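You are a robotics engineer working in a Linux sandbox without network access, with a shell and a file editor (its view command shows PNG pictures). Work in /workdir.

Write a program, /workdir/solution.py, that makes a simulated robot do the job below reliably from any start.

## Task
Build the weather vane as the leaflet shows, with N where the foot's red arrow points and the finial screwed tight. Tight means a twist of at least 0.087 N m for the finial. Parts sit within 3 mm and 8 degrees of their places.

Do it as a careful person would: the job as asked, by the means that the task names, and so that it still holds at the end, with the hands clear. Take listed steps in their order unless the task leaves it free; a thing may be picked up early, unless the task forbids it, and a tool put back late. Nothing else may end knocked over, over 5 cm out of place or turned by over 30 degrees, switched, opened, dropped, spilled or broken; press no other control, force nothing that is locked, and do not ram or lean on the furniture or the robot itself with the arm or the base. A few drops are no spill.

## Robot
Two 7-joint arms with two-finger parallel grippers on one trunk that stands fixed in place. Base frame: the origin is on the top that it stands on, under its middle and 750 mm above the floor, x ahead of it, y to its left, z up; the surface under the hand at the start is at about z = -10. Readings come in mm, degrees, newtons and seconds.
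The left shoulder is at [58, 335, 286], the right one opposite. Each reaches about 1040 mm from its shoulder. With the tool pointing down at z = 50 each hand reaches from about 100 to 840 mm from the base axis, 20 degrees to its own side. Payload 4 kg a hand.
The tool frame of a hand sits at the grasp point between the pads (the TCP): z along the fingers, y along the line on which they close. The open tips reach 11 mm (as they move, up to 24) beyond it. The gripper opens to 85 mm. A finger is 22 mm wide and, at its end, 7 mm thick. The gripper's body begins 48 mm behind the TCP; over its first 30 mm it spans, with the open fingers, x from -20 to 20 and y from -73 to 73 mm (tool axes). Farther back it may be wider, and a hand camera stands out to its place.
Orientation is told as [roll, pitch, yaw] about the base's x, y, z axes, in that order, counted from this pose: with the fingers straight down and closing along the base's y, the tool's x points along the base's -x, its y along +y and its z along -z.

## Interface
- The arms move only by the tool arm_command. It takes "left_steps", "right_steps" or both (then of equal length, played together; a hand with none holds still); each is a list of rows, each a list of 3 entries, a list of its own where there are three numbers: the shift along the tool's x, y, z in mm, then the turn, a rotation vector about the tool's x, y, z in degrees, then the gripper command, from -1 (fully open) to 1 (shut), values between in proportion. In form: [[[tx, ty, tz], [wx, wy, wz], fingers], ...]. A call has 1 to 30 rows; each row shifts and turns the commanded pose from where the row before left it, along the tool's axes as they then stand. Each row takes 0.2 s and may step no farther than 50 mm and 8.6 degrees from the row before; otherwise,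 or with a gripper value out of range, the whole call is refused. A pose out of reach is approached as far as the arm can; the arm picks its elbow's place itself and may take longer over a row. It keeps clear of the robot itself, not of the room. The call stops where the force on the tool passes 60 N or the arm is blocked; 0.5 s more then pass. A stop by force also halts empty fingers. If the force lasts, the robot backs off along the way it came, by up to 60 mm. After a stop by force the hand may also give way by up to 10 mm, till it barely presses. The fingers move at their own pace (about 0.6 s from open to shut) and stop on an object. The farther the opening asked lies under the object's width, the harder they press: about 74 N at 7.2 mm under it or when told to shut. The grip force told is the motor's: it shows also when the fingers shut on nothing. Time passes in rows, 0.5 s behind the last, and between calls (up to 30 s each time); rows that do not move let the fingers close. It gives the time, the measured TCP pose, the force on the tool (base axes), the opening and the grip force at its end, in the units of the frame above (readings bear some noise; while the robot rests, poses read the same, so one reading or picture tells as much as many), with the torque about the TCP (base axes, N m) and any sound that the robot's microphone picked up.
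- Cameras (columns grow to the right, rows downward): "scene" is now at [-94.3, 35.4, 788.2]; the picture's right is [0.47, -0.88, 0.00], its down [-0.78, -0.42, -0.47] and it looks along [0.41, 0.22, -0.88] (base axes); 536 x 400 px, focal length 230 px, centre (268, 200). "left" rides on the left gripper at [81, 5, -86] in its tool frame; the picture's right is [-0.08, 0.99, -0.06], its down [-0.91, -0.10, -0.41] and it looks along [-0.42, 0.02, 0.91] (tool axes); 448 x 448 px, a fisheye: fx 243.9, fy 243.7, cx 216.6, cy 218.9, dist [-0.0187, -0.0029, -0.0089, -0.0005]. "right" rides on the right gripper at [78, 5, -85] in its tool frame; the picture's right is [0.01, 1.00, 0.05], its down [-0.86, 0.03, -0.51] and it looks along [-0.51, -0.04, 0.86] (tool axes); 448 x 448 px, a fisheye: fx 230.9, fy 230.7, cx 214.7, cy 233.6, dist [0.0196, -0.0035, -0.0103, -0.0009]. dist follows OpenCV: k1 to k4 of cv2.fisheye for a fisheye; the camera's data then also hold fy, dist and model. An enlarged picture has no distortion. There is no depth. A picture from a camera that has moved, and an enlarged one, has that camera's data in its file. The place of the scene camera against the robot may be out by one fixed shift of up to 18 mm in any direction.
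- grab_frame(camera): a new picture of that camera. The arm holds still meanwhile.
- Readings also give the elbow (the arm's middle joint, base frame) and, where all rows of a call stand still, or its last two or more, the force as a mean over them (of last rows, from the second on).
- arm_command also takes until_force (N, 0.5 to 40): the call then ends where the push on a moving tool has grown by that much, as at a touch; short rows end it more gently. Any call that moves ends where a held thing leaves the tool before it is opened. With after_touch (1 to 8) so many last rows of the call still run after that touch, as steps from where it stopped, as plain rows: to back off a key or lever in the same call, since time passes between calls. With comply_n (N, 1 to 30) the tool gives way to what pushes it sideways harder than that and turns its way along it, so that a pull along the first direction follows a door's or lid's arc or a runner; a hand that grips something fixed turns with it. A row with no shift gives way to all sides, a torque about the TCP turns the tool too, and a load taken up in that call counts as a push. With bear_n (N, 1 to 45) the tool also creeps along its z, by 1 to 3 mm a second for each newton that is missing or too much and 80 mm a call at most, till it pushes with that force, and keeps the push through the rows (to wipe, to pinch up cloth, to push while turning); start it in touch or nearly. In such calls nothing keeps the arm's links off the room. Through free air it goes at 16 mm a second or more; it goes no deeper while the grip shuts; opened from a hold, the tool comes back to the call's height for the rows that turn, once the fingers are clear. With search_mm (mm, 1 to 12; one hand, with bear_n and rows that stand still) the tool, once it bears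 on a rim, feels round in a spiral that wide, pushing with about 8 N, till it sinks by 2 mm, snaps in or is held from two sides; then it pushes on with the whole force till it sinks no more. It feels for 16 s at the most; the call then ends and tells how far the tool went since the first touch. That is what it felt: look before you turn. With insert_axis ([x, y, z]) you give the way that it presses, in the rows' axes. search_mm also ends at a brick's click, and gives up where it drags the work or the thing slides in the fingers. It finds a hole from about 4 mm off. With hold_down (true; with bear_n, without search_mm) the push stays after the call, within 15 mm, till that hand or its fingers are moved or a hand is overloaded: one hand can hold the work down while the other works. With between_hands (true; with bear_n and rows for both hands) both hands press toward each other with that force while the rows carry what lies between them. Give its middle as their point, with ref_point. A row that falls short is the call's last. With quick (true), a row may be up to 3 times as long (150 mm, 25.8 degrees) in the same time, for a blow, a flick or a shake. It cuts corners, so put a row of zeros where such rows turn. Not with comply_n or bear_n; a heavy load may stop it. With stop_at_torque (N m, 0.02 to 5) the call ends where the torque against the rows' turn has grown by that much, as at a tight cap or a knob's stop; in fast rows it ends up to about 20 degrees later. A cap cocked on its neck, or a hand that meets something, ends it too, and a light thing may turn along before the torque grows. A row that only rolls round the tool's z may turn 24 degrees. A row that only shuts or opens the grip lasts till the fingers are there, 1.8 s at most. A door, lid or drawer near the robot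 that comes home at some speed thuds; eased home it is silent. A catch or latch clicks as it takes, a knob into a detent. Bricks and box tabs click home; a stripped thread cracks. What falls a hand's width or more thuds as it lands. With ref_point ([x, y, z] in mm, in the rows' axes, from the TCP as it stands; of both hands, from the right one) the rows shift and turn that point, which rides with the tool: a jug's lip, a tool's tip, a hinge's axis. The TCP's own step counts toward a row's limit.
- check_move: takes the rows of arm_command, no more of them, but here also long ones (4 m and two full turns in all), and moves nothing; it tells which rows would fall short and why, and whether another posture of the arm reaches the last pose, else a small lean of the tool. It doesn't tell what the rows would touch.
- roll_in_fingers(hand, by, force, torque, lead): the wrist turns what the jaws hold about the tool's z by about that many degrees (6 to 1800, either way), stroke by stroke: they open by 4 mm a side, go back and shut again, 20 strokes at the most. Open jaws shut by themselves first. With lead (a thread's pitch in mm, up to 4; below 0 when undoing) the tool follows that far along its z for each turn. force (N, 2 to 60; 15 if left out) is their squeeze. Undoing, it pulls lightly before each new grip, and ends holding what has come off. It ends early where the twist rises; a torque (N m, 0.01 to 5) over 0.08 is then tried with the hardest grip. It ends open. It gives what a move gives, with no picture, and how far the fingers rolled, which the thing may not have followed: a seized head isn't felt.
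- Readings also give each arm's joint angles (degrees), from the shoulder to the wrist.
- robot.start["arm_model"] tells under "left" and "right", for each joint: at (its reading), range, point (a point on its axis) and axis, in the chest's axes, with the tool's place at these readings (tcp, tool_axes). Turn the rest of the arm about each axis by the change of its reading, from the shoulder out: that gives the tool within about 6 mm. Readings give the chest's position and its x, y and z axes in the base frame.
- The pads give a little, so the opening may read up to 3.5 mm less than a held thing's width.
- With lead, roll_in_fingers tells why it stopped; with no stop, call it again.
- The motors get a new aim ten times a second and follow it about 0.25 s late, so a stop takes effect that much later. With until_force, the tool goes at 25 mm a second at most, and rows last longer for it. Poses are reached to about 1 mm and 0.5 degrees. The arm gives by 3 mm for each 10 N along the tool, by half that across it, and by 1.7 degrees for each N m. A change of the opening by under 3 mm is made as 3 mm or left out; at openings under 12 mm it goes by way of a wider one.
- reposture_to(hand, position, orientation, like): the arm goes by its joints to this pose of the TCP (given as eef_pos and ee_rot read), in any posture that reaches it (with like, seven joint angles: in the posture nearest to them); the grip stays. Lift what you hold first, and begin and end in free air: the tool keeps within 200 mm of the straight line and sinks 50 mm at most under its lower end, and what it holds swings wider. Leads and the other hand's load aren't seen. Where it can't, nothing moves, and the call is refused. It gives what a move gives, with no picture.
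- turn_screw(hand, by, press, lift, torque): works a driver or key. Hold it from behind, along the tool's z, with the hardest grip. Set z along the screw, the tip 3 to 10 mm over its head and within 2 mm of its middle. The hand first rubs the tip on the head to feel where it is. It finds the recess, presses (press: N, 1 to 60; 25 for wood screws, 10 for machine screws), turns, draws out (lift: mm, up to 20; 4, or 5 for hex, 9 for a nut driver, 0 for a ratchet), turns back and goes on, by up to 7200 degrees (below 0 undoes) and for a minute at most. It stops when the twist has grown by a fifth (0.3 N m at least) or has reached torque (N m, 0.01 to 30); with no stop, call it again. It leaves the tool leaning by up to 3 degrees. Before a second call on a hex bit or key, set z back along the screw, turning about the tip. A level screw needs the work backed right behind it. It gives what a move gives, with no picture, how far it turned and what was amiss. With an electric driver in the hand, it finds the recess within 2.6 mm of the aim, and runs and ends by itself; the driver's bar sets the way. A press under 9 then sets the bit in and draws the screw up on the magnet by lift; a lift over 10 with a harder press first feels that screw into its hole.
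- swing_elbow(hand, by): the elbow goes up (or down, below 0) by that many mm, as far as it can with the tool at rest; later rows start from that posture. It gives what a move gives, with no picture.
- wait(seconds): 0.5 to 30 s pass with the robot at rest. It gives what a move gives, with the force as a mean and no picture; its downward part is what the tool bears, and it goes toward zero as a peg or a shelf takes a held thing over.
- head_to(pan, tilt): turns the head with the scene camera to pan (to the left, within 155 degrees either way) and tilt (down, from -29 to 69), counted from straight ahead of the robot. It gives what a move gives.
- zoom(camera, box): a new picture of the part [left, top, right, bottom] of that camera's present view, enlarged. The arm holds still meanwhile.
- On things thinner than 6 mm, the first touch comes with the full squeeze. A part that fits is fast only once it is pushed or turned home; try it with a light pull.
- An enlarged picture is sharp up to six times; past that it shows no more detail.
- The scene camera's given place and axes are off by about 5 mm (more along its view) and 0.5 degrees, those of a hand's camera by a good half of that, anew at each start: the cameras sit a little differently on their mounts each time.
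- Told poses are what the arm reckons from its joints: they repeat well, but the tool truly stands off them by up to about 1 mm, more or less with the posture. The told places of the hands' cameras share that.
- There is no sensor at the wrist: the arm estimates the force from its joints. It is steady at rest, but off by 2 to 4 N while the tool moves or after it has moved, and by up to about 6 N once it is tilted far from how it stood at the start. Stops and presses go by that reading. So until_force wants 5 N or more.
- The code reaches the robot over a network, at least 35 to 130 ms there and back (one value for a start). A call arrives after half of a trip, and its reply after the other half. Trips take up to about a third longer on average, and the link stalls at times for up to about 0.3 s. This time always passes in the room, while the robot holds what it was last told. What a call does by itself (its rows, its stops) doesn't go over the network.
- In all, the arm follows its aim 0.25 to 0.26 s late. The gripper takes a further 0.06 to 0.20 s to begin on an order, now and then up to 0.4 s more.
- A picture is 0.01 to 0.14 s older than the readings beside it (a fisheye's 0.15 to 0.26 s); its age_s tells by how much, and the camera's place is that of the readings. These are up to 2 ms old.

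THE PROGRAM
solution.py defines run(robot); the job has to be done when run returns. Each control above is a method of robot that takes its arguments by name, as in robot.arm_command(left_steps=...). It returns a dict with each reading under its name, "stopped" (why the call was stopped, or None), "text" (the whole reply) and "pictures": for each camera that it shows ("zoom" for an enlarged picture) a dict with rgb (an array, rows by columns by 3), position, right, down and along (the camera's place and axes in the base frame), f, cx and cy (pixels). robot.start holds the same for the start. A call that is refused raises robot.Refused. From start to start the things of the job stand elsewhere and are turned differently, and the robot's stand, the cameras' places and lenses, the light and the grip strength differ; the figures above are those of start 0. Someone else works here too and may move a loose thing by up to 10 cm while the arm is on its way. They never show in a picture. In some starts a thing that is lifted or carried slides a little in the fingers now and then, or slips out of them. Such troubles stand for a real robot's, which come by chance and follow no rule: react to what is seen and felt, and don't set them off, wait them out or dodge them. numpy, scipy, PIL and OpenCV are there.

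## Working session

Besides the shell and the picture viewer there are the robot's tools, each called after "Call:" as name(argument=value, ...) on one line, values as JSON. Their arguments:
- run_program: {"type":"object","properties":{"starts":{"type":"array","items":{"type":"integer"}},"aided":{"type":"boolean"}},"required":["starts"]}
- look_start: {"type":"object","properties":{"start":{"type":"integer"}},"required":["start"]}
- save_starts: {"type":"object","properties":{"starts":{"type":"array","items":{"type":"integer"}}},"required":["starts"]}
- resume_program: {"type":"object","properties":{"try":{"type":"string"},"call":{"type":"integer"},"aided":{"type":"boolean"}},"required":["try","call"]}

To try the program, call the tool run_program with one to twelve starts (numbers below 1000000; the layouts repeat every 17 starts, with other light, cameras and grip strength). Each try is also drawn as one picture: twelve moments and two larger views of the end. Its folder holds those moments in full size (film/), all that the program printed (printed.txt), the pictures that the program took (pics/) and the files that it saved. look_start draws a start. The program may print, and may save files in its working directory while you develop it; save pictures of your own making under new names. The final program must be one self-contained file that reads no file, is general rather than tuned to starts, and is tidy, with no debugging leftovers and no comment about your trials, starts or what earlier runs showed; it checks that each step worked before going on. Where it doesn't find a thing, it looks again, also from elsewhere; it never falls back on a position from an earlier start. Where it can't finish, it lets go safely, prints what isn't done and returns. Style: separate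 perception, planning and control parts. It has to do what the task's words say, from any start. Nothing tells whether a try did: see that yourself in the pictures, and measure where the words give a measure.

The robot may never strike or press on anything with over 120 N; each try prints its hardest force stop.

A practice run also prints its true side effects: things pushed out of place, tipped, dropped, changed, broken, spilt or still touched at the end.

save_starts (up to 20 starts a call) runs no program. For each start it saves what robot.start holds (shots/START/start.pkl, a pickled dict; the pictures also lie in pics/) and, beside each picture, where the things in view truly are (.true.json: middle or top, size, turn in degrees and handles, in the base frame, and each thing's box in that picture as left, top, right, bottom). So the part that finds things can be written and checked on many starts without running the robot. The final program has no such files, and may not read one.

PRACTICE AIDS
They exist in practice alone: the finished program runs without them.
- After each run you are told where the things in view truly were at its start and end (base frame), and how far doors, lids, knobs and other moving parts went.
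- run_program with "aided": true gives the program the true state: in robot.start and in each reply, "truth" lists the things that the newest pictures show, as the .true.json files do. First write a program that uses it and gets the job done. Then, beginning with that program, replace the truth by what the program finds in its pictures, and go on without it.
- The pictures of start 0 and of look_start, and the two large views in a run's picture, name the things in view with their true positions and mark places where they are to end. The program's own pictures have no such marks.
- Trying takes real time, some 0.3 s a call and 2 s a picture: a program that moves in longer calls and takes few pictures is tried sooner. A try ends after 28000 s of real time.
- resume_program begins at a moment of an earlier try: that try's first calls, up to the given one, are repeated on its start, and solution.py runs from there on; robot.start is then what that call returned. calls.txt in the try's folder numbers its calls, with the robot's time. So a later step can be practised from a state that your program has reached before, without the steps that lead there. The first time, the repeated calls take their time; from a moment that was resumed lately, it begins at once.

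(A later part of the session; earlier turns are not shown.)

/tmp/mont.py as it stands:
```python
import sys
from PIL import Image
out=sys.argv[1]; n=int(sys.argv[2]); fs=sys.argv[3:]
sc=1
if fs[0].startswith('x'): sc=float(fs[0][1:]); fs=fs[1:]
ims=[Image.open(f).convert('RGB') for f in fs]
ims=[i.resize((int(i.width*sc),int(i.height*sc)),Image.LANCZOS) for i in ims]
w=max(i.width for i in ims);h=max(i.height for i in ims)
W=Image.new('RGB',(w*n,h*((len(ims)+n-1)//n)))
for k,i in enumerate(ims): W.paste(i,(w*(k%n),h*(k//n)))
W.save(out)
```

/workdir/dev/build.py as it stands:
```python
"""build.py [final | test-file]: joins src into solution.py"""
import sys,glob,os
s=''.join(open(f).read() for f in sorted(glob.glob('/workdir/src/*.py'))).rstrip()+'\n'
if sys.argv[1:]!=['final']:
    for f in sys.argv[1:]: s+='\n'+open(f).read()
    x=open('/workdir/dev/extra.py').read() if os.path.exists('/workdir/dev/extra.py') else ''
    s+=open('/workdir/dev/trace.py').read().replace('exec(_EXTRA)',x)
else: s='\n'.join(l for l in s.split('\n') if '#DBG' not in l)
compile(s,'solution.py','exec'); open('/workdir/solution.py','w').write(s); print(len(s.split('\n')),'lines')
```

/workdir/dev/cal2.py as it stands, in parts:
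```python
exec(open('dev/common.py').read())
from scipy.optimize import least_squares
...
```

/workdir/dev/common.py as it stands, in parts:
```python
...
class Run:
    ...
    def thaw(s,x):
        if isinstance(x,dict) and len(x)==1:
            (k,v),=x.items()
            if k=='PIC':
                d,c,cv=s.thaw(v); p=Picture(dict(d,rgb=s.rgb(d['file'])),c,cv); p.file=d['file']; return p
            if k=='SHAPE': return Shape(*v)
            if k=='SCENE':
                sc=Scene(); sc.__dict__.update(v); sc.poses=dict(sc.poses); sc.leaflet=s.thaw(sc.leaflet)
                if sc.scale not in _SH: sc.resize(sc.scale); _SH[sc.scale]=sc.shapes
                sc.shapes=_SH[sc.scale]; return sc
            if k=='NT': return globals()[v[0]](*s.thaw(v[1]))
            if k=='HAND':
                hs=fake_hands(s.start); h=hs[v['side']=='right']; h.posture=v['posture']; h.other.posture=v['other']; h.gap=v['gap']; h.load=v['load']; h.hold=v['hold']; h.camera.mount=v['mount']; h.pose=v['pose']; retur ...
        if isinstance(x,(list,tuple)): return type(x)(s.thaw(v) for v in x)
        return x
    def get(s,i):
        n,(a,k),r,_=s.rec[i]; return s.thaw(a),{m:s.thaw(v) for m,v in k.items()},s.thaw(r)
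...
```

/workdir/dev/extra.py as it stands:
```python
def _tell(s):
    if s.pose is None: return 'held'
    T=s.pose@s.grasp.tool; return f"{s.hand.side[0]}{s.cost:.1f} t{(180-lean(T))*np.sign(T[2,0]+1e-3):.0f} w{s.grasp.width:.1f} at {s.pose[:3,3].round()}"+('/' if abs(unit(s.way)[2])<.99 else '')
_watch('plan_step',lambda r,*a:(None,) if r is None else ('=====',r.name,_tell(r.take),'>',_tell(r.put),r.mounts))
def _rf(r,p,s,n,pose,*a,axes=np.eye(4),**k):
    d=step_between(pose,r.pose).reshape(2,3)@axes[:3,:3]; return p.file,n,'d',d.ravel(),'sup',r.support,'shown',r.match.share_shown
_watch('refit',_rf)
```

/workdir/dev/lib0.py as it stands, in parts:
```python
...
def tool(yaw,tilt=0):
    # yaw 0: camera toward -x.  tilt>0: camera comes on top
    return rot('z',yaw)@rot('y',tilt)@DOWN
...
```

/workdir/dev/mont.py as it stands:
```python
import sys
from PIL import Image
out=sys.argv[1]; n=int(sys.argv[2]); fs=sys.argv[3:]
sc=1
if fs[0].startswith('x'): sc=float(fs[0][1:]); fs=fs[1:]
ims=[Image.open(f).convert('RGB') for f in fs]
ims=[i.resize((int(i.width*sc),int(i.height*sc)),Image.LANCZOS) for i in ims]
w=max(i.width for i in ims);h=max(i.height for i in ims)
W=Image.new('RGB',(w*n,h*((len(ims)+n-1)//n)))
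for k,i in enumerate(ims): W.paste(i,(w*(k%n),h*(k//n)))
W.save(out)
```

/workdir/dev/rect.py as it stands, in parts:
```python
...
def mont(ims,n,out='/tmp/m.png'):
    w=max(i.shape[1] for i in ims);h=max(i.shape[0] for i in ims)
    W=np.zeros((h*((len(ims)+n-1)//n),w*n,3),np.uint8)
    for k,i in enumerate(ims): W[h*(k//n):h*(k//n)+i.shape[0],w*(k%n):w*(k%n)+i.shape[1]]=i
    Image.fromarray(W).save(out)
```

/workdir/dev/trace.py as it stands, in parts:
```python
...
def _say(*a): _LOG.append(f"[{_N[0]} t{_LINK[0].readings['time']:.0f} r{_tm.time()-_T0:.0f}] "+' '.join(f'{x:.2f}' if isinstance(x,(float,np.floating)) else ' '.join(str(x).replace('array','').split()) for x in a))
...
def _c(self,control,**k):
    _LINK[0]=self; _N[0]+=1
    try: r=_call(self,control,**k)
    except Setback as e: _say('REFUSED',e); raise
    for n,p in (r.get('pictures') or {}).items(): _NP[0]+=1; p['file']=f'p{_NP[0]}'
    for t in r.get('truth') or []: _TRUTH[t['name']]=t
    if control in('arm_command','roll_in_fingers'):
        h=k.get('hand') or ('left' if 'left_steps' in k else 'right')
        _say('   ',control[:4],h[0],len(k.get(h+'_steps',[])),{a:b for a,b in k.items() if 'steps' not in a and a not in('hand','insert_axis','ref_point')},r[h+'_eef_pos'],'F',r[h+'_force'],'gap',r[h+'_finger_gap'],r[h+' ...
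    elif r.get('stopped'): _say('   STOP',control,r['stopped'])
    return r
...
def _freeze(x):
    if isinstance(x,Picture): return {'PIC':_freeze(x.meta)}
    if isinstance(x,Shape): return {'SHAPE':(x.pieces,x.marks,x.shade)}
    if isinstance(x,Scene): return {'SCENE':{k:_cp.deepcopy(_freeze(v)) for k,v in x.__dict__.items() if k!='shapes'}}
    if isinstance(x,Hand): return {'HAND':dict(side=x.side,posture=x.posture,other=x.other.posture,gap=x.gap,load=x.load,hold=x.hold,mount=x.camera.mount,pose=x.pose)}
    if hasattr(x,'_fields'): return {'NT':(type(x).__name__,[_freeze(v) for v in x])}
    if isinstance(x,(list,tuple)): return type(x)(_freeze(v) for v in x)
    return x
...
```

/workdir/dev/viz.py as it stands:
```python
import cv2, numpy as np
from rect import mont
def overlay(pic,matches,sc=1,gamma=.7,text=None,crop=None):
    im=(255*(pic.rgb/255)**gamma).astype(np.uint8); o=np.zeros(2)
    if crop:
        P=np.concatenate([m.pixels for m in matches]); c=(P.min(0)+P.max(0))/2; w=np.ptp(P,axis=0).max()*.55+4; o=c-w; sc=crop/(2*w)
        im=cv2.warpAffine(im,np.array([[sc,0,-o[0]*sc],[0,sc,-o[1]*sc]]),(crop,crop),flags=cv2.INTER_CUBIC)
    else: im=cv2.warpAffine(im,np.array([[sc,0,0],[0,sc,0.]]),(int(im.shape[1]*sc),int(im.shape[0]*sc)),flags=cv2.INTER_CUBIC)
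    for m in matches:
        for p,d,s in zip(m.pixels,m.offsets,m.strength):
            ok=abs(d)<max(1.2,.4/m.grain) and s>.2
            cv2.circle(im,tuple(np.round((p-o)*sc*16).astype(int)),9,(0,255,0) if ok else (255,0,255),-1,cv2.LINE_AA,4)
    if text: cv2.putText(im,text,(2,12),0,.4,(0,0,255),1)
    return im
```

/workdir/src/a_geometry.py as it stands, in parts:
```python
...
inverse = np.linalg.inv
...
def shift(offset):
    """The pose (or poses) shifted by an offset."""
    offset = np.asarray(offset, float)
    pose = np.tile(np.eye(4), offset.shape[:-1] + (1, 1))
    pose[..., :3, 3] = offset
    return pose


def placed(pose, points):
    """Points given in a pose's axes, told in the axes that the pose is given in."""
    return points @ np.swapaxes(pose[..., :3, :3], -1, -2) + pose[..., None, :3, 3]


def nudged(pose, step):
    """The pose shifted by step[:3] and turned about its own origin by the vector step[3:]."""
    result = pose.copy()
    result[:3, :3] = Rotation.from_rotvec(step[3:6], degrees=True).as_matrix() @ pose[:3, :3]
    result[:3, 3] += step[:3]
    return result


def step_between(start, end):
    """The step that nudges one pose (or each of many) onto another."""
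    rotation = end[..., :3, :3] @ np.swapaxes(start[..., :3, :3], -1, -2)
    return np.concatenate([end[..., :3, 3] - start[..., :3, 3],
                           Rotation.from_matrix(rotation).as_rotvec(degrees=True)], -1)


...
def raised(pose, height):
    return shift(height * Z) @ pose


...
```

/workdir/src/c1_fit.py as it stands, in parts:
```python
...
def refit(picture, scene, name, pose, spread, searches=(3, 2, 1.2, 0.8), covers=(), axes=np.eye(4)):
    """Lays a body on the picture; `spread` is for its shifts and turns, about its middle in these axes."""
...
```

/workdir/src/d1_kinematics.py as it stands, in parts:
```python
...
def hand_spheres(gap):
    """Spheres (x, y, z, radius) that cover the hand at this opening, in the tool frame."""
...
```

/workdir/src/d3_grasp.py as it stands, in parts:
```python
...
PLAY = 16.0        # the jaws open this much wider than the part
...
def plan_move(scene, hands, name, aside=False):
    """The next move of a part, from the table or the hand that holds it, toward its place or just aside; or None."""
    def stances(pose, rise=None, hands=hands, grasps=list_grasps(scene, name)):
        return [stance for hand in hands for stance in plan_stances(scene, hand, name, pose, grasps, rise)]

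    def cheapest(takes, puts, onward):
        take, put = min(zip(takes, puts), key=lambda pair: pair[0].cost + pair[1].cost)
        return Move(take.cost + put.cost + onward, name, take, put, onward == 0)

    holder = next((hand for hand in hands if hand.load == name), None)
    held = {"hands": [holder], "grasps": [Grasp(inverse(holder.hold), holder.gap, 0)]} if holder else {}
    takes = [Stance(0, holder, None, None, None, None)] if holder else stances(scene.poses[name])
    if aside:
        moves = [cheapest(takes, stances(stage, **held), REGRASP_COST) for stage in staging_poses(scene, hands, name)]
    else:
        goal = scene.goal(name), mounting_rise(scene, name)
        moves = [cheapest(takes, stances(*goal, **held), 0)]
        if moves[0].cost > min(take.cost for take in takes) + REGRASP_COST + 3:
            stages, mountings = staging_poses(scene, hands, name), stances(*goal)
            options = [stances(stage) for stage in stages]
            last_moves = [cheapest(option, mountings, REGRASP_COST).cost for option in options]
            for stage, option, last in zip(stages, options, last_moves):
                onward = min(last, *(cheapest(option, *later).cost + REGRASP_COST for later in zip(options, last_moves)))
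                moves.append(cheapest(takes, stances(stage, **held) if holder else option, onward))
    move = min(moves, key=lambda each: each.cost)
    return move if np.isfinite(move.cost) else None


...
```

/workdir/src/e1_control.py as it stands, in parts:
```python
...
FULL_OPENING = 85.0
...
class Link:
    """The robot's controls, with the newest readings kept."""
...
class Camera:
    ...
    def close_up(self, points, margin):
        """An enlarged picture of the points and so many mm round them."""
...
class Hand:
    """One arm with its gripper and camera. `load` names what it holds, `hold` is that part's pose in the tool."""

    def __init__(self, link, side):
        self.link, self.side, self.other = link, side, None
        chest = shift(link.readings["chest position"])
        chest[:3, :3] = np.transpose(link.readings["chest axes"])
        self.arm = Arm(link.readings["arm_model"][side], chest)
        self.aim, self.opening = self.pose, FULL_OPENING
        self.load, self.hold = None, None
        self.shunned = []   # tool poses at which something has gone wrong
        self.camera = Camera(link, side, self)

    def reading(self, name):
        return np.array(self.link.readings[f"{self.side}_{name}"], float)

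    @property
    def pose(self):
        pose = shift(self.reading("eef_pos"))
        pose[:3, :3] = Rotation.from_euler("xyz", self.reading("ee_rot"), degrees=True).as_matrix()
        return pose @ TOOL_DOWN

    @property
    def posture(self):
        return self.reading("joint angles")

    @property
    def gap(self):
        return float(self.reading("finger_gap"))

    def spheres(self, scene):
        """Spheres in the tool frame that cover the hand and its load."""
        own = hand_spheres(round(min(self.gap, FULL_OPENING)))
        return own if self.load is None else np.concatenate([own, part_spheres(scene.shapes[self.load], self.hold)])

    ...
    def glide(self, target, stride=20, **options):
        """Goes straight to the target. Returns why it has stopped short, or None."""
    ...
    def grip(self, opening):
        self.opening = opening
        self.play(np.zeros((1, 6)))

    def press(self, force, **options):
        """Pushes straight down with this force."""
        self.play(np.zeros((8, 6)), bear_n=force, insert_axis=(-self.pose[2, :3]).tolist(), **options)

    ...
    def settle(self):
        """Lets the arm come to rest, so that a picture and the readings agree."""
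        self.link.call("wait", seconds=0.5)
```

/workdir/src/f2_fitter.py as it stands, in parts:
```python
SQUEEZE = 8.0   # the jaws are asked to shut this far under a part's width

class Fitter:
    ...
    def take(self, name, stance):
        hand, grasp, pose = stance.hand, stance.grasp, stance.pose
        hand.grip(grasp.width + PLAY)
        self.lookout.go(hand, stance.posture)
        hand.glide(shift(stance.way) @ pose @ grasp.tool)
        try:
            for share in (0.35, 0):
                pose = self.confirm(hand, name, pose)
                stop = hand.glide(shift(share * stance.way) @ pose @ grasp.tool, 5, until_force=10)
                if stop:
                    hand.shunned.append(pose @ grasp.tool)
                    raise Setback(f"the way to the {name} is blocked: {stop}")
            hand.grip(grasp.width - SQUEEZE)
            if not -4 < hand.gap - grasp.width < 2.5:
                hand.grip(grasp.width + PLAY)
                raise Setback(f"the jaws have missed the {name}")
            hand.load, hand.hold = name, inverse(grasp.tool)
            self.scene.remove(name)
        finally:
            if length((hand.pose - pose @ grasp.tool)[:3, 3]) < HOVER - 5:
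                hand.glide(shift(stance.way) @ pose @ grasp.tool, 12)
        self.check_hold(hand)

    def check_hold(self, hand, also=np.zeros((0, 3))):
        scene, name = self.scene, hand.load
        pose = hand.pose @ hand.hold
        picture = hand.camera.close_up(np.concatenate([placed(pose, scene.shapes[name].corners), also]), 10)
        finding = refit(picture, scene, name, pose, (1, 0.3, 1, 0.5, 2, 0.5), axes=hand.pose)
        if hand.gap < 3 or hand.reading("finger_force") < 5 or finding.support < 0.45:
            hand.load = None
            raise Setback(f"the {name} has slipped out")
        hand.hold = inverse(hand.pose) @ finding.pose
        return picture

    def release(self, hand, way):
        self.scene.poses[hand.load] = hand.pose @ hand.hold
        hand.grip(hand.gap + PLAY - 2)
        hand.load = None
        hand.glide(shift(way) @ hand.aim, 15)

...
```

View /tmp/m.png

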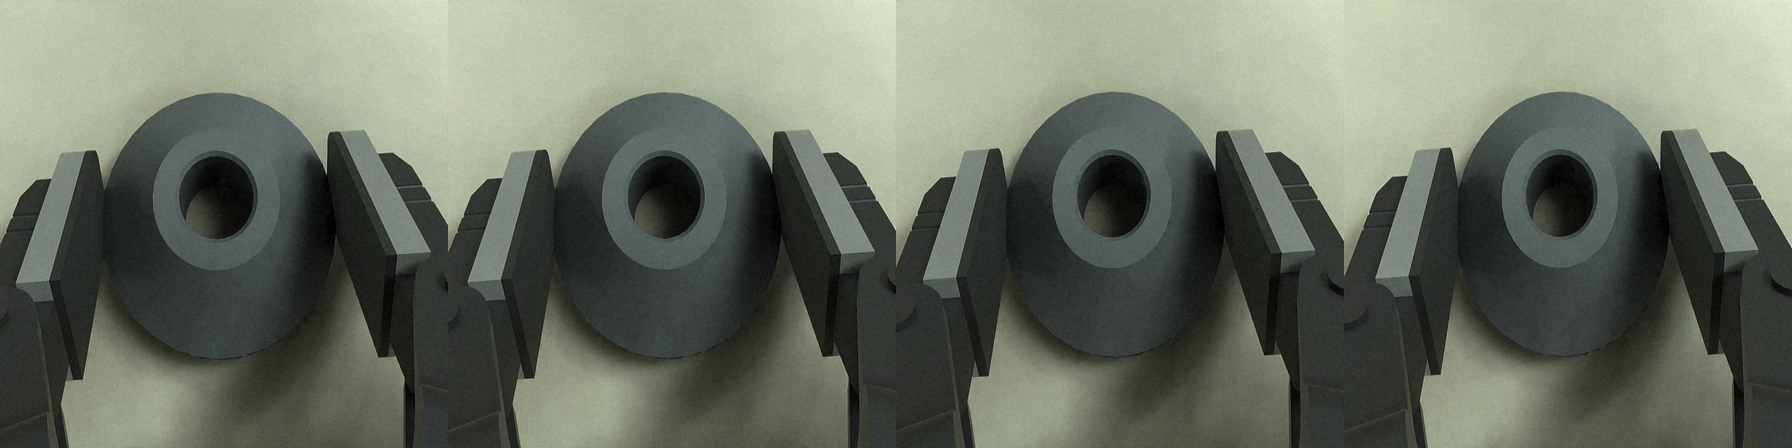

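```bash
cd /workdir && cat > /tmp/e.py <<'E'
import sys; sys.path.insert(0,'dev'); from ed import *
sub('e1','''        self.load, self.hold = None, None
''','''        self.load, self.hold, self.width = None, None, None
''')
sub('e1','''    """One arm with its gripper and camera. `load` names what it holds, `hold` is that part's pose in the tool."""''',
'''    """One arm with its gripper and camera.

    `load` names the part that it holds, `hold` is that part's pose in the tool and `width` its width there.
    """''')
sub('e1','''    def spheres(self''','''    @property
    def pinches(self):
        """Whether something keeps the jaws from shutting as far as they are asked to."""
        return self.reading("finger_force") > 5 and self.gap > max(self.opening + 0.5, 2)

    def spheres(self''')
sub('e1','hand_spheres(round(min(self.gap, FULL_OPENING)))','hand_spheres(round(self.width if self.load else min(self.gap, FULL_OPENING)))')
sub('d3','holder.gap','holder.width')
sub('f2','SQUEEZE = 8.0','SQUEEZE = 11.0')
sub('f2','if not -4 < hand.gap - grasp.width < 2.5:','if not hand.pinches or hand.gap > grasp.width + 2.5:')
sub('f2','hand.load, hand.hold = name, inverse(grasp.tool)','hand.load, hand.hold, hand.width = name, inverse(grasp.tool), grasp.width')
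sub('f2','hand.gap < 3 or hand.reading("finger_force") < 5 or','not hand.pinches or')
sub('f2','hand.grip(hand.gap + PLAY - 2)','hand.grip(hand.width + PLAY - 4)')
sub('dev/trace.py','hold=x.hold,','hold=x.hold,width=x.width,shunned=list(x.shunned),')
sub('dev/common.py',"h.hold=v['hold'];","h.hold=v['hold']; h.width=v.get('width'); h.shunned=v.get('shunned',[]);")
E
python3 /tmp/e.py; python3 dev/build.py
```

```text
1687 lines
```

Call:
run_program(starts=[4])

```text
start 4: the program ran to its end; ended at 1124 s after 402 calls; force stops 0; side effects: wv cross is still touched; picture: runs/017_start4/film.png
truly, at the start (base frame, mm): rain cone middle [140.0, -184.0, 5.0], turned -114.0 degrees; short sleeve middle [222.0, -36.0, 6.0], turned 76.0 degrees; compass cross middle [520.0, 261.0, 8.0], turned 132.0 degrees; copper ball middle [242.0, 379.0, 10.0], turned -131.0 degrees; long sleeve middle [471.0, -106.0, 16.0], turned 4.0 degrees; bearing ring middle [41.0, 234.0, 0.0], turned -5.0 degrees; fish vane middle [420.0, -352.0, 19.0], turned 135.0 degrees; north letter middle [341.0, -471.0, 24.0], turned -3.0 degrees; east letter middle [380.0, -524.0, 24.0], turned -49.0 degrees; south letter middle [241.0, -258.0, 24.0], turned 115.0 degrees; west letter middle [280.0, -382.0, 24.0], turned 94.0 degrees; finial middle [304.0, -563.0, 6.0], turned 101.0 degrees; leaflet middle [638.0, -243.0, 122.0], turned -92.0 degrees
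truly, at the end (base frame, mm): rain cone middle [326.0, -153.0, 14.0], turned -90.0 degrees; short sleeve middle [327.0, -153.0, 36.0], turned -121.0 degrees; compass cross middle [325.0, -153.0, 230.0], turned 95.0 degrees; copper ball middle [242.0, 379.0, 10.0], turned -131.0 degrees; long sleeve middle [471.0, -106.0, 16.0], turned 4.0 degrees; bearing ring middle [41.0, 234.0, 0.0], turned -5.0 degrees; fish vane middle [420.0, -352.0, 19.0], turned 135.0 degrees; north letter middle [341.0, -471.0, 24.0], turned -3.0 degrees; east letter middle [380.0, -524.0, 24.0], turned -49.0 degrees; south letter middle [241.0, -258.0, 24.0], turned 115.0 degrees; west letter middle [280.0, -382.0, 24.0], turned 94.0 degrees; finial middle [304.0, -563.0, 6.0], turned 101.0 degrees; leaflet middle [638.0, -243.0, 122.0], turned -92.0 degrees
Not done: the compass cross could not be mounted
setbacks 17 [402 t1124 r1287] REFUSE
```

```bash
cd /workdir && W=330 dev/lg start4 | head -72
```

```text
[122] plan_step#100 ===== rain cone l1.7 t54 w54.9 at [ 140. -183. -5.] > l1.8 t54 w54.9 at [ 327. -153. 4.] True
[123]  l 1 [249.9 328.6 827.3] F [0.3 -0.6 0.1] gap 71.20 0.00  
[127]  l 1 [148.6 -177.9 98.4] F [0.7 -0.1 3.1] gap 71.20 0.10  
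[128] refit#101 p65 rain cone d [-0.1 -1. 0. 0. 0. 0. ] sup 0.95 sh 1.00
[129]  l 11 u10 [148.7 -179.1 46.3] F [0.1 -0.5 3.2] gap 71.20 0.00  
[130] refit#102 p66 rain cone d [ 0.6 -0.7 0. 0. 0. 0. ] sup 0.97 sh 1.00
[131]  l 6 u10 [149.0 -180.1 18.2] F [0.9 0.0 2.9] gap 71.20 0.00  
[132]  l 1 [149.4 -179.8 19.0] F [1.2 0.6 4.3] gap 47.50 25.40  
[133]  l 7 [149.3 -179.8 98.7] F [-1.0 -1.6 -0.3] gap 48.00 23.50  
[134] refit#103 p67 rain cone d [-0.3 0. 0.8 0. -0. 0. ] sup 0.47 sh 0.83
[134] plan_step#104 ===== rain cone held > l0.8 t54 w54.9 at [ 327. -153. 4.] True
[135] STOP reposture_to stopped (left hand): the held thing left the tool; the commanded pose is now the measured one
[135] SETBACK the left arm stopped on its way: stopped (left hand): the held thing left the tool; the commanded pose is now the measured one
[135] plan_step#105 ===== rain cone held > l0.8 t54 w54.9 at [ 327. -153. 4.] True
[138]  l 1 [332.1 -145.6 248.9] F [-1.8 -2.4 3.2] gap 44.00 0.00  
[139] refit#106 p68 rain cone d [ 0.8 0. 0.6 -0. 0.2 -0. ] sup 0.40 sh 0.79
[139] SETBACK the rain cone has slipped out
[143] identify#108 p70 [ 197.9 -205.1 -4.7] rain cone [ 199.1 -202.4 -4.7] yaw 0.00 lean 0.00 sup 0.91 sh 1.00
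[144] identify#110 p71 [446.9 537.4 -4.7] short sleeve [467.6 529.6 -4.7] yaw 0.00 lean 0.00 sup 0.25 sh 0.67
[145] identify#112 p72 [257.9 516.4 -4.7] N [246.7 521.8 -4.7] yaw -58.32 lean 0.00 sup 0.52 sh 0.80
[146] identify#114 p73 [-37.6 70.9 -4.7] long sleeve [-32. 86.2 4.7] yaw -83.49 lean 89.92 sup 0.47 sh 1.00
[147] identify#116 p74 [38.9 3.4 -4.7] long sleeve [43.8 48.6 4.7] yaw -36.90 lean 89.97 sup 0.53 sh 1.00
[148] identify#118 p75 [-15.1 -89.6 -4.7] long sleeve [-41.9 -75. 4.8] yaw -129.91 lean 90.03 sup 0.55 sh 1.00
[149] identify#120 p76 [-76.6 280.9 -4.7] long sleeve [-77.6 237.6 4.7] yaw 94.16 lean 89.87 sup 0.53 sh 1.00
[150] identify#122 p77 [271.4 537.4 -4.7] bearing ring [253.7 546.1 10. ] yaw 29.12 lean 89.96 sup 0.57 sh 1.00
[151] identify#124 p78 [116.9 333.4 -4.7] long sleeve [124.4 323.2 4.7] yaw -107.96 lean 89.98 sup 0.48 sh 1.00
[154] identify#126 p79 [217.6 523.7 -4.7] S [231.2 540.3 54.4] yaw -174.13 lean 180.00 sup 0.42 sh 1.00
[154] plan_step#127 ===== rain cone l1.8 t54 w54.9 at [ 199. -202. -5.] > l1.7 t54 w54.9 at [ 327. -153. 4.] True
[155]  l 1 [319.7 515.5 173.3] F [1.1 -1.9 0.7] gap 71.20 0.00  
[159]  l 1 [201.4 -193.5 98.2] F [-1.3 -0.2 1.3] gap 71.20 0.00  
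[160] refit#128 p80 rain cone d [-0.8 -0. 0. 0. 0. 0. ] sup 0.96 sh 1.00
[161]  l 11 u10 [201.0 -193.9 45.8] F [0.2 0.8 5.3] gap 71.20 0.00  
[162] refit#129 p81 rain cone d [ 0.2 -0.1 0. 0. 0. 0. ] sup 0.95 sh 1.00
[163]  l 6 u10 [200.4 -193.5 18.1] F [0.3 0.1 3.5] gap 71.20 0.10  
[164]  l 1 [200.7 -193.1 18.6] F [-0.6 1.5 2.8] gap 47.50 22.10  
[165]  l 7 [200.6 -192.7 97.7] F [-0.7 -1.1 1.3] gap 47.50 21.30  
[166] refit#130 p82 rain cone d [0.2 0. 1.1 0. 0.4 0. ] sup 0.48 sh 0.83
[166] plan_step#131 ===== rain cone held > l0.9 t54 w54.9 at [ 327. -153. 4.] True
[169]  l 1 [328.1 -143.2 249.0] F [-0.7 -0.4 2.8] gap 47.50 21.80  
[170] refit#132 p83 rain cone d [-0.4 0.1 0.3 0. -0.1 0. ] sup 0.62 sh 0.83
[170] refit#133 p83 foot d [-0.1 -0.4 -0. 0. 0. 0. ] sup 0.97 sh 0.35
[171]  l 3 [328.1 -143.2 232.0] F [1.0 0.0 4.0] gap 47.50 21.80  
[172]  l 30 u10 [327.3 -144.8 111.3] F [0.9 -0.1 2.6] gap 54.00 46.10  
[173]  l 22 u10 [328.0 -145.1 94.1] F [0.8 0.1 1.7] gap 54.00 46.00 stopped in row 7 (left hand): TOUCH; the commanded pose now lies on the row's line as far along as the tool got stopped in row 7 (left hand): the force on the tool changed by as much as was asked; the commanded pose now lies on the row's line as far along as the
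[173] left 66.52 rise 196.61 xy [-0.2 -1.4]
[174]  l 8 {'bear_n': 15 'search_mm': 4} [327.6 -143.6 26.2] F [0.8 0.4 3.4] gap 54.00 45.80 stopped in row 8 (left hand): it sank and bears again or is held from two sides; the commanded pose is now the measured one the left tool went since the first touch: [-0.3 1.5 -0.1] | stopped in row 8 (left hand): it sank and bears again
[175]  l 1 u10 [327.6 -143.6 26.2] F [0.2 0.3 5.9] gap 54.00 45.60  
[175] left -1.38 rise 196.61 xy [-0.6 0.1]
[176]  l 1 [327.5 -143.4 23.9] F [0.8 0.3 1.8] gap 66.80 0.00  
[177]  l 15 [327.0 -142.0 246.8] F [-0.5 -0.1 0.7] gap 66.80 0.00  
[178] refit#134 p84 rain cone d [-1.1 0.5 0.1 0. 0. 0. ] sup 0.62 sh 0.86
[178] plan_step#135 ===== short sleeve l1.0 t54 w27.4 at [222. -35. -5.] > l0.9 t54 w27.4 at [ 327. -153. 25.] True
[179]  l 1 [327.0 -142.2 246.3] F [-0.5 -0.1 0.8] gap 44.00 0.10  
[182]  l 1 [231.1 -29.0 102.2] F [1.0 -0.2 3.2] gap 44.00 0.10  
[183] refit#136 p85 short sleeve d [ 0.7 -1.1 0. 0. 0. 0. ] sup 0.89 sh 1.00
[184]  l 11 u10 [231.7 -29.6 50.2] F [-0.6 -0.9 3.4] gap 44.00 0.00  
[185] refit#137 p86 short sleeve d [-0.1 0.1 0. 0. 0. 0. ] sup 0.92 sh 1.00
[186]  l 6 u10 [231.8 -29.4 22.3] F [-0.4 -0.2 5.2] gap 44.00 0.20  
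[187]  l 1 [231.8 -29.4 22.3] F [-0.2 0.2 5.0] gap 26.80 44.80  
[188]  l 7 [231.9 -29.5 101.9] F [0.0 -1.2 -0.6] gap 26.80 44.90  
[189] refit#138 p87 short sleeve d [-0.1 0.1 -0.6 0. 0.4 0. ] sup 0.95 sh 0.87
[189] plan_step#139 ===== short sleeve held > l0.8 t54 w27.4 at [ 327. -153. 25.] True
[191] STOP reposture_to stopped (left hand): the held thing left the tool; the commanded pose is now the measured one
[191] SETBACK the left arm stopped on its way: stopped (left hand): the held thing left the tool; the commanded pose is now the measured one
[191] plan_step#140 ===== short sleeve held > l0.7 t54 w27.4 at [ 327. -153. 25.] True
[193]  l 1 [333.7 -144.9 252.3] F [-1.0 1.0 2.6] gap 16.00 0.10  
[194] refit#141 p88 short sleeve d [ 0.6 0. 0.4 0. -0.3 0. ] sup 0.45 sh 0.49
[194] SETBACK the short sleeve has slipped out
[198] identify#143 p90 [182.2 55. -4.7] short sleeve [182. 61.3 -4.7] yaw 0.00 lean 0.00 sup 0.88 sh 1.00
[199] identify#145 p91 [353.2 512.5 -4.7] long sleeve [350.2 534.7 4.7] yaw -172.82 lean 89.94 sup 0.42 sh 0.73
[200] identify#147 p92 [-38.3 62.5 -4.7] long sleeve [ 5. 54. 4.8] yaw 34.47 lean 90.02 sup 0.56 sh 1.00
[201] identify#149 p93 [30.7 10. -4.7] long sleeve [46.8 28.4 4.8] yaw 99.71 lean 90.01 sup 0.58 sh 1.00
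```

```bash
cd /workdir && python3 - <<'E'
import sys; sys.path.insert(0,'dev'); from ed import *
sub('dev/trace.py',"('time','left','right','chest','head')","('time','left','right','chest','head','stopped','the left tool went','the right tool went')")
sub('dev/lg',"s/arm_ //;","s/arm_ //; s/; the commanded pose (now lies|is now)[^|]*(got|one)//; s/stopped (in row [0-9]+ )?.(left|right) hand.: //;")
E
W=200 dev/lg start4 '^.201' | grep -v identify | awk 'NR>10' | head -52; dev/lg start4 | tail -2;  ls runs/017_start4/film | head -20 | tr '\n' ' '
```

```text
[219] plan_step#171 ===== short sleeve held > l0.8 t54 w27.4 at [ 327. -153. 25.] True
[222]  l 1 [333.6 -144.4 252.3] F [-0.8 -0.4 1.2] gap 27.20 45.50  
[223] refit#172 p105 short sleeve d [ 0.5 -0.2 -0.1 -0. 0.2 -0. ] sup 0.95 sh 0.87
[223] refit#173 p105 foot d [-0.2 0. -0. 0. 0. 0. ] sup 0.86 sh 0.09
[224]  l 3 [333.7 -144.6 234.7] F [0.5 0.3 2.0] gap 27.20 45.40  
[225]  l 30 u10 [333.9 -144.8 113.9] F [0.9 0.6 2.6] gap 27.20 45.50  
[226]  l 17 u10 [334.0 -144.7 52.2] F [0.2 0.4 4.1] gap 27.20 46.10 TOUCH
[226] left 1.09 rise 175.51 xy [ 0.3 -0.5]
[227]  l 1 [334.0 -144.7 52.2] F [-0.8 0.2 3.4] gap 39.20 0.10  
[228]  l 14 [333.7 -145.8 253.4] F [0.1 -1.2 0.5] gap 39.20 0.10  
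[229] refit#174 p106 short sleeve d [-0.3 -0.1 0.1 0. 0. 0. ] sup 0.65 sh 0.82
[229] plan_step#175 ===== compass cross l2.0 t54 w27.4 at [518. 262. -5.] > l1.6 t54 w27.4 at [ 327. -153. 48.] True
[230]  l 1 [334.2 -145.9 252.5] F [0.4 -1.1 0.6] gap 43.20 0.00  
[233]  l 1 [509.2 254.1 111.3] F [0.1 -2.7 0.6] gap 43.20 0.00  
[234] refit#176 p107 compass cross d [ 1.9 -2. 0. 0. 0. -0.1] sup 0.93 sh 0.53
[235]  l 11 u10 [511.4 252.4 59.0] F [1.3 -1.4 1.2] gap 43.20 0.00  
[236] refit#177 p108 compass cross d [ 0.1 -0. 0. 0. 0. 0.1] sup 0.85 sh 0.57
[237]  l 6 u10 [511.3 252.7 31.3] F [-1.2 -1.7 1.0] gap 43.20 0.10  
[238]  l 1 [511.2 252.7 31.4] F [-0.9 -1.9 2.2] gap 27.50 45.70  
[239]  l 7 [510.4 252.2 82.3] F [-0.5 -0.6 -1.4] gap 16.00 0.00 the held thing left the tool
[240] refit#178 p109 compass cross d [-0.1 -0. 0. -0. 0.1 0. ] sup 0.42 sh 0.65
[240] SETBACK the compass cross has slipped out
[252] plan_step#198 ===== compass cross l1.2 t54 w27.4 at [519. 259. -5.] > l1.1 t54 w27.4 at [ 327. -153. 48.] True
[253]  l 1 [238.3 108.0 316.6] F [1.9 -1.6 -0.8] gap 44.00 0.00  
[255]  l 1 [510.7 251.3 111.5] F [0.7 -2.0 0.2] gap 44.00 0.00  
[256] refit#199 p120 compass cross d [ 0.3 0.3 0. 0. 0. -0.1] sup 0.91 sh 0.53
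[257]  l 11 u10 [510.8 251.6 59.2] F [0.4 -2.0 1.9] gap 44.00 0.10  
[258] refit#200 p121 compass cross d [-0.2 -0.8 0. 0. 0. 0. ] sup 0.86 sh 0.58
[259]  l 6 u10 [510.8 250.4 31.6] F [-0.6 -0.4 0.4] gap 44.00 0.00  
[260]  l 1 [510.8 250.5 31.6] F [-0.4 -0.6 0.6] gap 27.50 45.10  
[261]  l 7 [510.1 251.2 110.8] F [0.8 -1.2 -5.0] gap 27.50 45.50  
[262] refit#201 p122 compass cross d [-0.1 0.2 0.2 -0.2 -0.1 0.1] sup 0.89 sh 0.64
[262] plan_step#202 ===== compass cross held > l0.8 t54 w27.4 at [ 327. -153. 48.] True
[265]  l 1 [314.8 -154.0 261.9] F [0.5 0.1 -1.8] gap 27.50 45.60  
[266] refit#203 p123 compass cross d [ 0.1 0.2 0.4 -0.1 0.2 -0. ] sup 0.88 sh 0.67
[266] refit#204 p123 foot d [ 0. 0. -0. 0. 0. 0.] sup 0.62 sh 0.10
[267]  l 3 [314.4 -154.2 244.9] F [0.7 -1.6 -0.8] gap 27.50 46.20  
[268]  l 30 u10 [314.5 -153.8 126.5] F [0.1 0.1 -0.7] gap 27.50 46.10  
[269]  l 11 u10 [314.0 -154.2 90.1] F [-0.7 0.5 1.0] gap 27.50 45.80 TOUCH
[269] left 5.72 rise 152.29 xy [-0.2 0.1]
[270]  l 8 {'bear_n': 15 'search_mm': 4} [312.6 -154.2 89.8] F [6.2 -6.3 4.7] gap 27.50 45.90  the left tool went since the first touch: [-1.5 0.0 -0.4]
[271]  l 3 u10 [312.6 -154.2 89.8] F [1.1 -0.4 1.9] gap 27.50 46.20 TOUCH
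[271] left 5.42 rise 152.29 xy [-1.6 0.1]
[272]  l 8 {'bear_n': 15 'search_mm': 4} [313.8 -154.7 89.8] F [-0.7 0.3 0.5] gap 27.50 45.50 it sank and bears again or is held from two sides the left tool went since the first touch: [1.1 -0.4 0.0]
[273]  l 3 u10 [313.9 -155.0 89.8] F [-1.1 0.1 -0.3] gap 27.50 46.30 TOUCH
[273] left 5.42 rise 152.29 xy [-0.3 -0.7]
[274]  l 8 {'bear_n': 15 'search_mm': 4} [312.4 -154.6 89.4] F [0.8 -1.1 1.6] gap 27.50 46.10 it sank and bears again or is held from two sides the left tool went since the first touch: [-1.3 0.6 -0.2
[275]  l 3 u10 [312.5 -154.9 89.4] F [0.4 -1.5 1.9] gap 27.50 45.80 TOUCH
[275] left 5.02 rise 152.29 xy [-1.7 -0.6]
[276]  l 8 {'bear_n': 15 'search_mm': 4} [312.2 -154.3 89.3] F [2.0 -1.6 0.9] gap 27.50 45.90 it sank and bears again or is held from two sides the left tool went since the first touch: [-0.2 0.7 0.0]
[277]  l 18 [311.2 -155.0 260.2] F [-0.5 1.4 -3.8] gap 27.50 45.40  
[277] SETBACK the compass cross doesn't go home
[402] SETBACK reposture_to was refused: it found no way there; nothing moved
[402] REFUSED reposture_to was refused: it found no way there; nothing moved
00_0s.png 01_30s.png 02_74s.png 03_122s.png 04_170s.png 05_244s.png 06_309s.png 07_447s.png 08_646s.png 09_820s.png 10_970s.png 11_1124s.png 
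```

```bash
cd /workdir && grep -o '] left [-0-9.]*' runs/017_start4/log.txt | cut -c8- | tr '\n' ' '; cat > dev/t_x.py <<'E'
def run(robot):
    link=Link(robot); h=Hand(link,'left'); h.opening=16
    c=lambda: h.camera.close_up(placed(h.pose,np.array([[0,0,12.]])),30)
    c()
    for f in(15,25,38):
        h.glide(raised(h.aim,-14),1,until_force=f); h.settle(); _say(h.reading('force'),h.reading('moment'))
    c()
    h.press(40); h.settle(); _say(h.reading('force'),h.reading('moment'))
    h.grip(42); c()
E
python3 dev/build.py dev/t_x.py
```

```text
66.52 -1.38 1.09 5.72 5.42 5.42 5.02 5.66 4.16 3.66 3.56 93.27 4.87 3.67 3.57 4.58 3.78 3.88 3.48 4.34 3.24 3.24 2.94 4.02 3.02 2.82 2.62 6.31 2.91 2.81 2.61 42.18 5.08 4.98 4.88 10.23 9.83 9.73 9.73 9.77 9.87 9.77 9.37 1697 lines
```

Call:
resume_program(try="017_start4", call=269)

```text
start 4: the program ran to its end; ended at 448 s after 13 calls; force stops 0; side effects: none; picture: runs/018_start4/film.png
truly, at the start (base frame, mm): rain cone middle [140.0, -184.0, 5.0], turned -114.0 degrees; short sleeve middle [222.0, -36.0, 6.0], turned 76.0 degrees; compass cross middle [520.0, 261.0, 8.0], turned 132.0 degrees; copper ball middle [242.0, 379.0, 10.0], turned -131.0 degrees; long sleeve middle [471.0, -106.0, 16.0], turned 4.0 degrees; bearing ring middle [41.0, 234.0, 0.0], turned -5.0 degrees; fish vane middle [420.0, -352.0, 19.0], turned 135.0 degrees; north letter middle [341.0, -471.0, 24.0], turned -3.0 degrees; east letter middle [380.0, -524.0, 24.0], turned -49.0 degrees; south letter middle [241.0, -258.0, 24.0], turned 115.0 degrees; west letter middle [280.0, -382.0, 24.0], turned 94.0 degrees; finial middle [304.0, -563.0, 6.0], turned 101.0 degrees; leaflet middle [638.0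, -243.0, 122.0], turned -92.0 degrees
truly, at the end (base frame, mm): rain cone middle [326.0, -153.0, 14.0], turned -90.0 degrees; short sleeve middle [326.0, -154.0, 36.0], turned -121.0 degrees; compass cross middle [326.0, -153.0, 61.0], turned 96.0 degrees; long sleeve middle [471.0, -106.0, 16.0], turned 4.0 degrees; bearing ring middle [41.0, 234.0, 0.0], turned -5.0 degrees; fish vane middle [420.0, -352.0, 19.0], turned 135.0 degrees; north letter middle [341.0, -471.0, 24.0], turned -3.0 degrees; east letter middle [380.0, -524.0, 24.0], turned -49.0 degrees; south letter middle [241.0, -258.0, 24.0], turned 115.0 degrees; west letter middle [280.0, -382.0, 24.0], turned 94.0 degrees; finial middle [304.0, -563.0, 6.0], turned 101.0 degrees; leaflet middle [638.0, -243.0, 122.0], turned -92.0 degrees
setbacks 0 [12 t448 r315]  arm_ l 1
```

```bash
cd /workdir && W=300 dev/lg start4 .; python3 dev/mont.py /tmp/m.png 3 $(ls runs/018_start4/pics/*zoom.png | tail -3)
```

```text
[3]  l 14 u15 [313.7 -154.3 90.0] F [-1.0 0.8 1.0] gap 27.50 46.20 TOUCH 
[4] [ 0.7 -2.8 0.1] [ 0.1 -0. 0.2]
[5]  l 14 u25 [313.2 -154.3 90.0] F [-0.9 0.3 0.7] gap 27.50 45.90 TOUCH 
[6] [ 0.1 -2.5 1. ] [-0. 0.1 0. ]
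[7]  l 14 u38 [313.3 -154.4 89.9] F [-4.1 3.3 25.0] gap 27.50 46.00  
[8] [-4.4 3.7 27. ] [ 0.3 -0. 0.1]
[10]  l 8 {'bear_n': 40} [314.0 -155.0 88.7] F [-6.7 6.1 37.3] gap 27.50 46.20  
[11] [-6.8 6. 37.2] [ 0.3 -0.1 0.2]
[12]  l 1 [312.9 -155.1 88.7] F [1.2 -0.6 0.4] gap 42.00 0.10  
```

View /tmp/m.png

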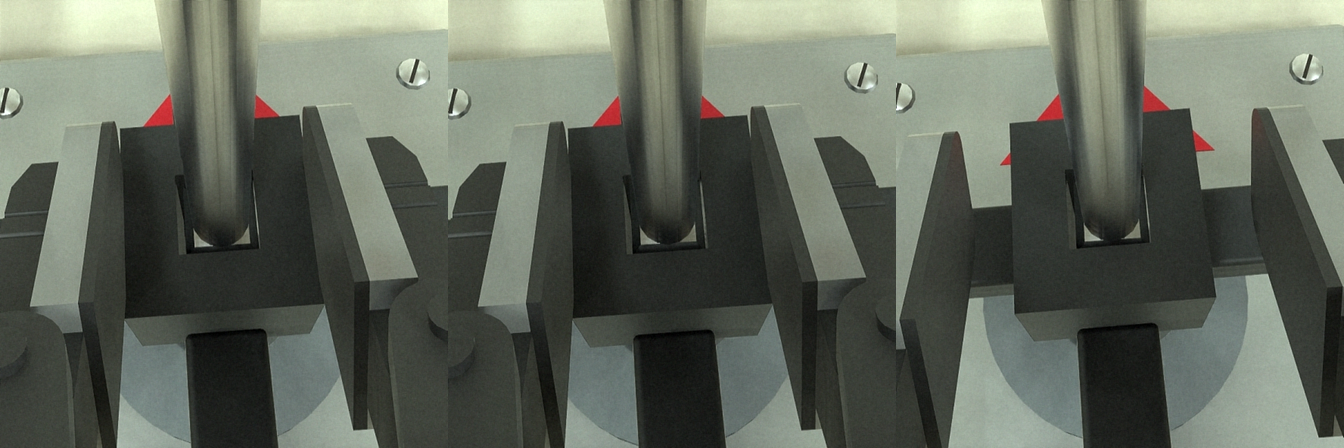

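```bash
cd /workdir && cat > dev/t_x.py <<'E'
def run(robot):
    link=Link(robot); h=Hand(link,'left'); h.opening=16; T=h.pose; c=np.array([326.5,-153.2,62])
    for n,st in [('0',np.zeros(6))]+[(f'{s}{"xyzabc"[i]}',np.eye(6)[i]*s*(1 if i<3 else 2)) for i in(0,1,3,4,5) for s in(1,-1)]:
        U=shift(c)@nudged(np.eye(4),st)@shift(-c)@T
        h.glide(raised(h.aim,12),6); h.glide(raised(U,12)); h.glide(raised(U,-10),3,until_force=10); _say('RES',n,h.pose[2,3],h.reading('force'),h.reading('moment'))
E
python3 dev/build.py dev/t_x.py
```

```text
1693 lines
```

Call:
resume_program(try="017_start4", call=269)

```text
start 4: the program ran to its end; ended at 470 s after 34 calls; force stops 0; side effects: wv cross is still touched; picture: runs/019_start4/film.png
truly, at the start (base frame, mm): rain cone middle [140.0, -184.0, 5.0], turned -114.0 degrees; short sleeve middle [222.0, -36.0, 6.0], turned 76.0 degrees; compass cross middle [520.0, 261.0, 8.0], turned 132.0 degrees; copper ball middle [242.0, 379.0, 10.0], turned -131.0 degrees; long sleeve middle [471.0, -106.0, 16.0], turned 4.0 degrees; bearing ring middle [41.0, 234.0, 0.0], turned -5.0 degrees; fish vane middle [420.0, -352.0, 19.0], turned 135.0 degrees; north letter middle [341.0, -471.0, 24.0], turned -3.0 degrees; east letter middle [380.0, -524.0, 24.0], turned -49.0 degrees; south letter middle [241.0, -258.0, 24.0], turned 115.0 degrees; west letter middle [280.0, -382.0, 24.0], turned 94.0 degrees; finial middle [304.0, -563.0, 6.0], turned 101.0 degrees; leaflet middle [638.0, -243.0, 122.0], turned -92.0 degrees
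truly, at the end (base frame, mm): rain cone middle [326.0, -153.0, 14.0], turned -90.0 degrees; compass cross middle [326.0, -153.0, 65.0], turned 95.0 degrees; long sleeve middle [471.0, -106.0, 16.0], turned 4.0 degrees; bearing ring middle [41.0, 234.0, 0.0], turned -5.0 degrees; fish vane middle [420.0, -352.0, 19.0], turned 135.0 degrees; north letter middle [341.0, -471.0, 24.0], turned -3.0 degrees; east letter middle [380.0, -524.0, 24.0], turned -49.0 degrees; south letter middle [241.0, -258.0, 24.0], turned 115.0 degrees; west letter middle [280.0, -382.0, 24.0], turned 94.0 degrees; finial middle [304.0, -563.0, 6.0], turned 101.0 degrees; leaflet middle [638.0, -243.0, 122.0], turned -92.0 degrees
setbacks 0 [34 t470 r42] RES -1c 93
```

```bash
cd /workdir && W=300 dev/lg start4 . | grep RES
```

```text
[4] RES 0 90.10 [-0.7 -1.3 -1.9] [ 0.1 -0. 0.2]
[7] RES 1x 90.40 [-2.9 -3.5 0.3] [0.1 0.3 0.4]
[10] RES -1x 89.90 [-0.6 -1.2 -1. ] [0.1 0.3 0.3]
[13] RES 1y 90.50 [-1.6 -1.8 -0.8] [-0. 0.3 0.1]
[16] RES -1y 90.20 [-0.1 -5. -1.2] [0. 0. 0.3]
[19] RES 1a 90.70 [ 0.3 -3.1 0.1] [0. 0.2 0.2]
[22] RES -1a 90.50 [ 0.6 -4. -1.4] [-0. 0.2 0.3]
[25] RES 1b 91.00 [ 1.1 -4. -0.1] [-0.1 0.3 0.2]
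[28] RES -1b 90.00 [-0.1 -4. 2. ] [0. 0.3 0.2]
[31] RES 1c 90.00 [ 0.8 -4.8 0.3] [-0.1 0.4 0.2]
[34] RES -1c 93.70 [ 1.6 -4.4 -1.8] [-0.1 0.4 0.1]
```

```bash
cd /workdir && cat > /tmp/a.py <<'E'
exec(open('dev/common.py').read())
r=Run('runs/017_start4'); ims=[]
for i in(200,201,203,103,132,172):
    (p,sc,n,pose,sp,*_),k,res=r.get(i); ax=k.get('axes',np.eye(4))
    ims.append(overlay(p,[res.match],1.4,.6,str(i)))
    for dz in(0,-5):
        f=refit(p,sc,n,raised(pose,dz),(5,5,5,2,2,2),(3,2,2,1.2,.8,.8)); print(i,n,dz,pose[:3,3],step_between(pose,f.pose),round(f.support,2))
mont(ims,3)
E
python3 /tmp/a.py
```

```text
200 compass cross 0 [519.7  259.59  -4.7 ] [-0.07 -0.73 -0.35 -0.08 -0.03 -0.03] 0.85
200 compass cross -5 [519.7  259.59  -4.7 ] [ 0.08 -0.61 -1.12 -0.05 -0.12  0.02] 0.85
201 compass cross 0 [518.94 259.02  74.78] [ 0.72 -0.22 -0.82  0.03  0.07 -0.08] 0.91
201 compass cross -5 [518.94 259.02  74.78] [ 0.85 -0.13 -1.31  0.06 -0.04 -0.1 ] 0.9
203 compass cross 0 [ 326.88 -152.87  225.75] [ 0.61 -0.49 -0.58  0.03 -0.07 -0.04] 0.88
203 compass cross -5 [ 326.88 -152.87  225.75] [ 0.72 -0.47 -0.95  0.02 -0.12 -0.04] 0.87
103 rain cone 0 [ 141.39 -184.3    75.79] [-1.07  0.3  -2.19 -0.24  0.07 -0.06] 0.53
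103 rain cone -5 [ 141.39 -184.3    75.79] [-1.1  -0.18 -3.27 -0.06  0.02  0.  ] 0.47
132 rain cone 0 [ 326.58 -153.08  225.58] [-0.61 -0.07 -1.35  0.   -0.39  0.  ] 0.61
132 rain cone -5 [ 326.58 -153.08  225.58] [-0.57 -0.24 -2.05  0.02 -0.36  0.06] 0.58
172 short sleeve 0 [ 326.09 -153.04  225.59] [ 0.04 -0.28  0.87 -0.23  0.46 -0.01] 0.95
172 short sleeve -5 [ 326.09 -153.04  225.59] [ 0.03 -0.3   0.67 -0.14  0.35 -0.01] 0.95
```

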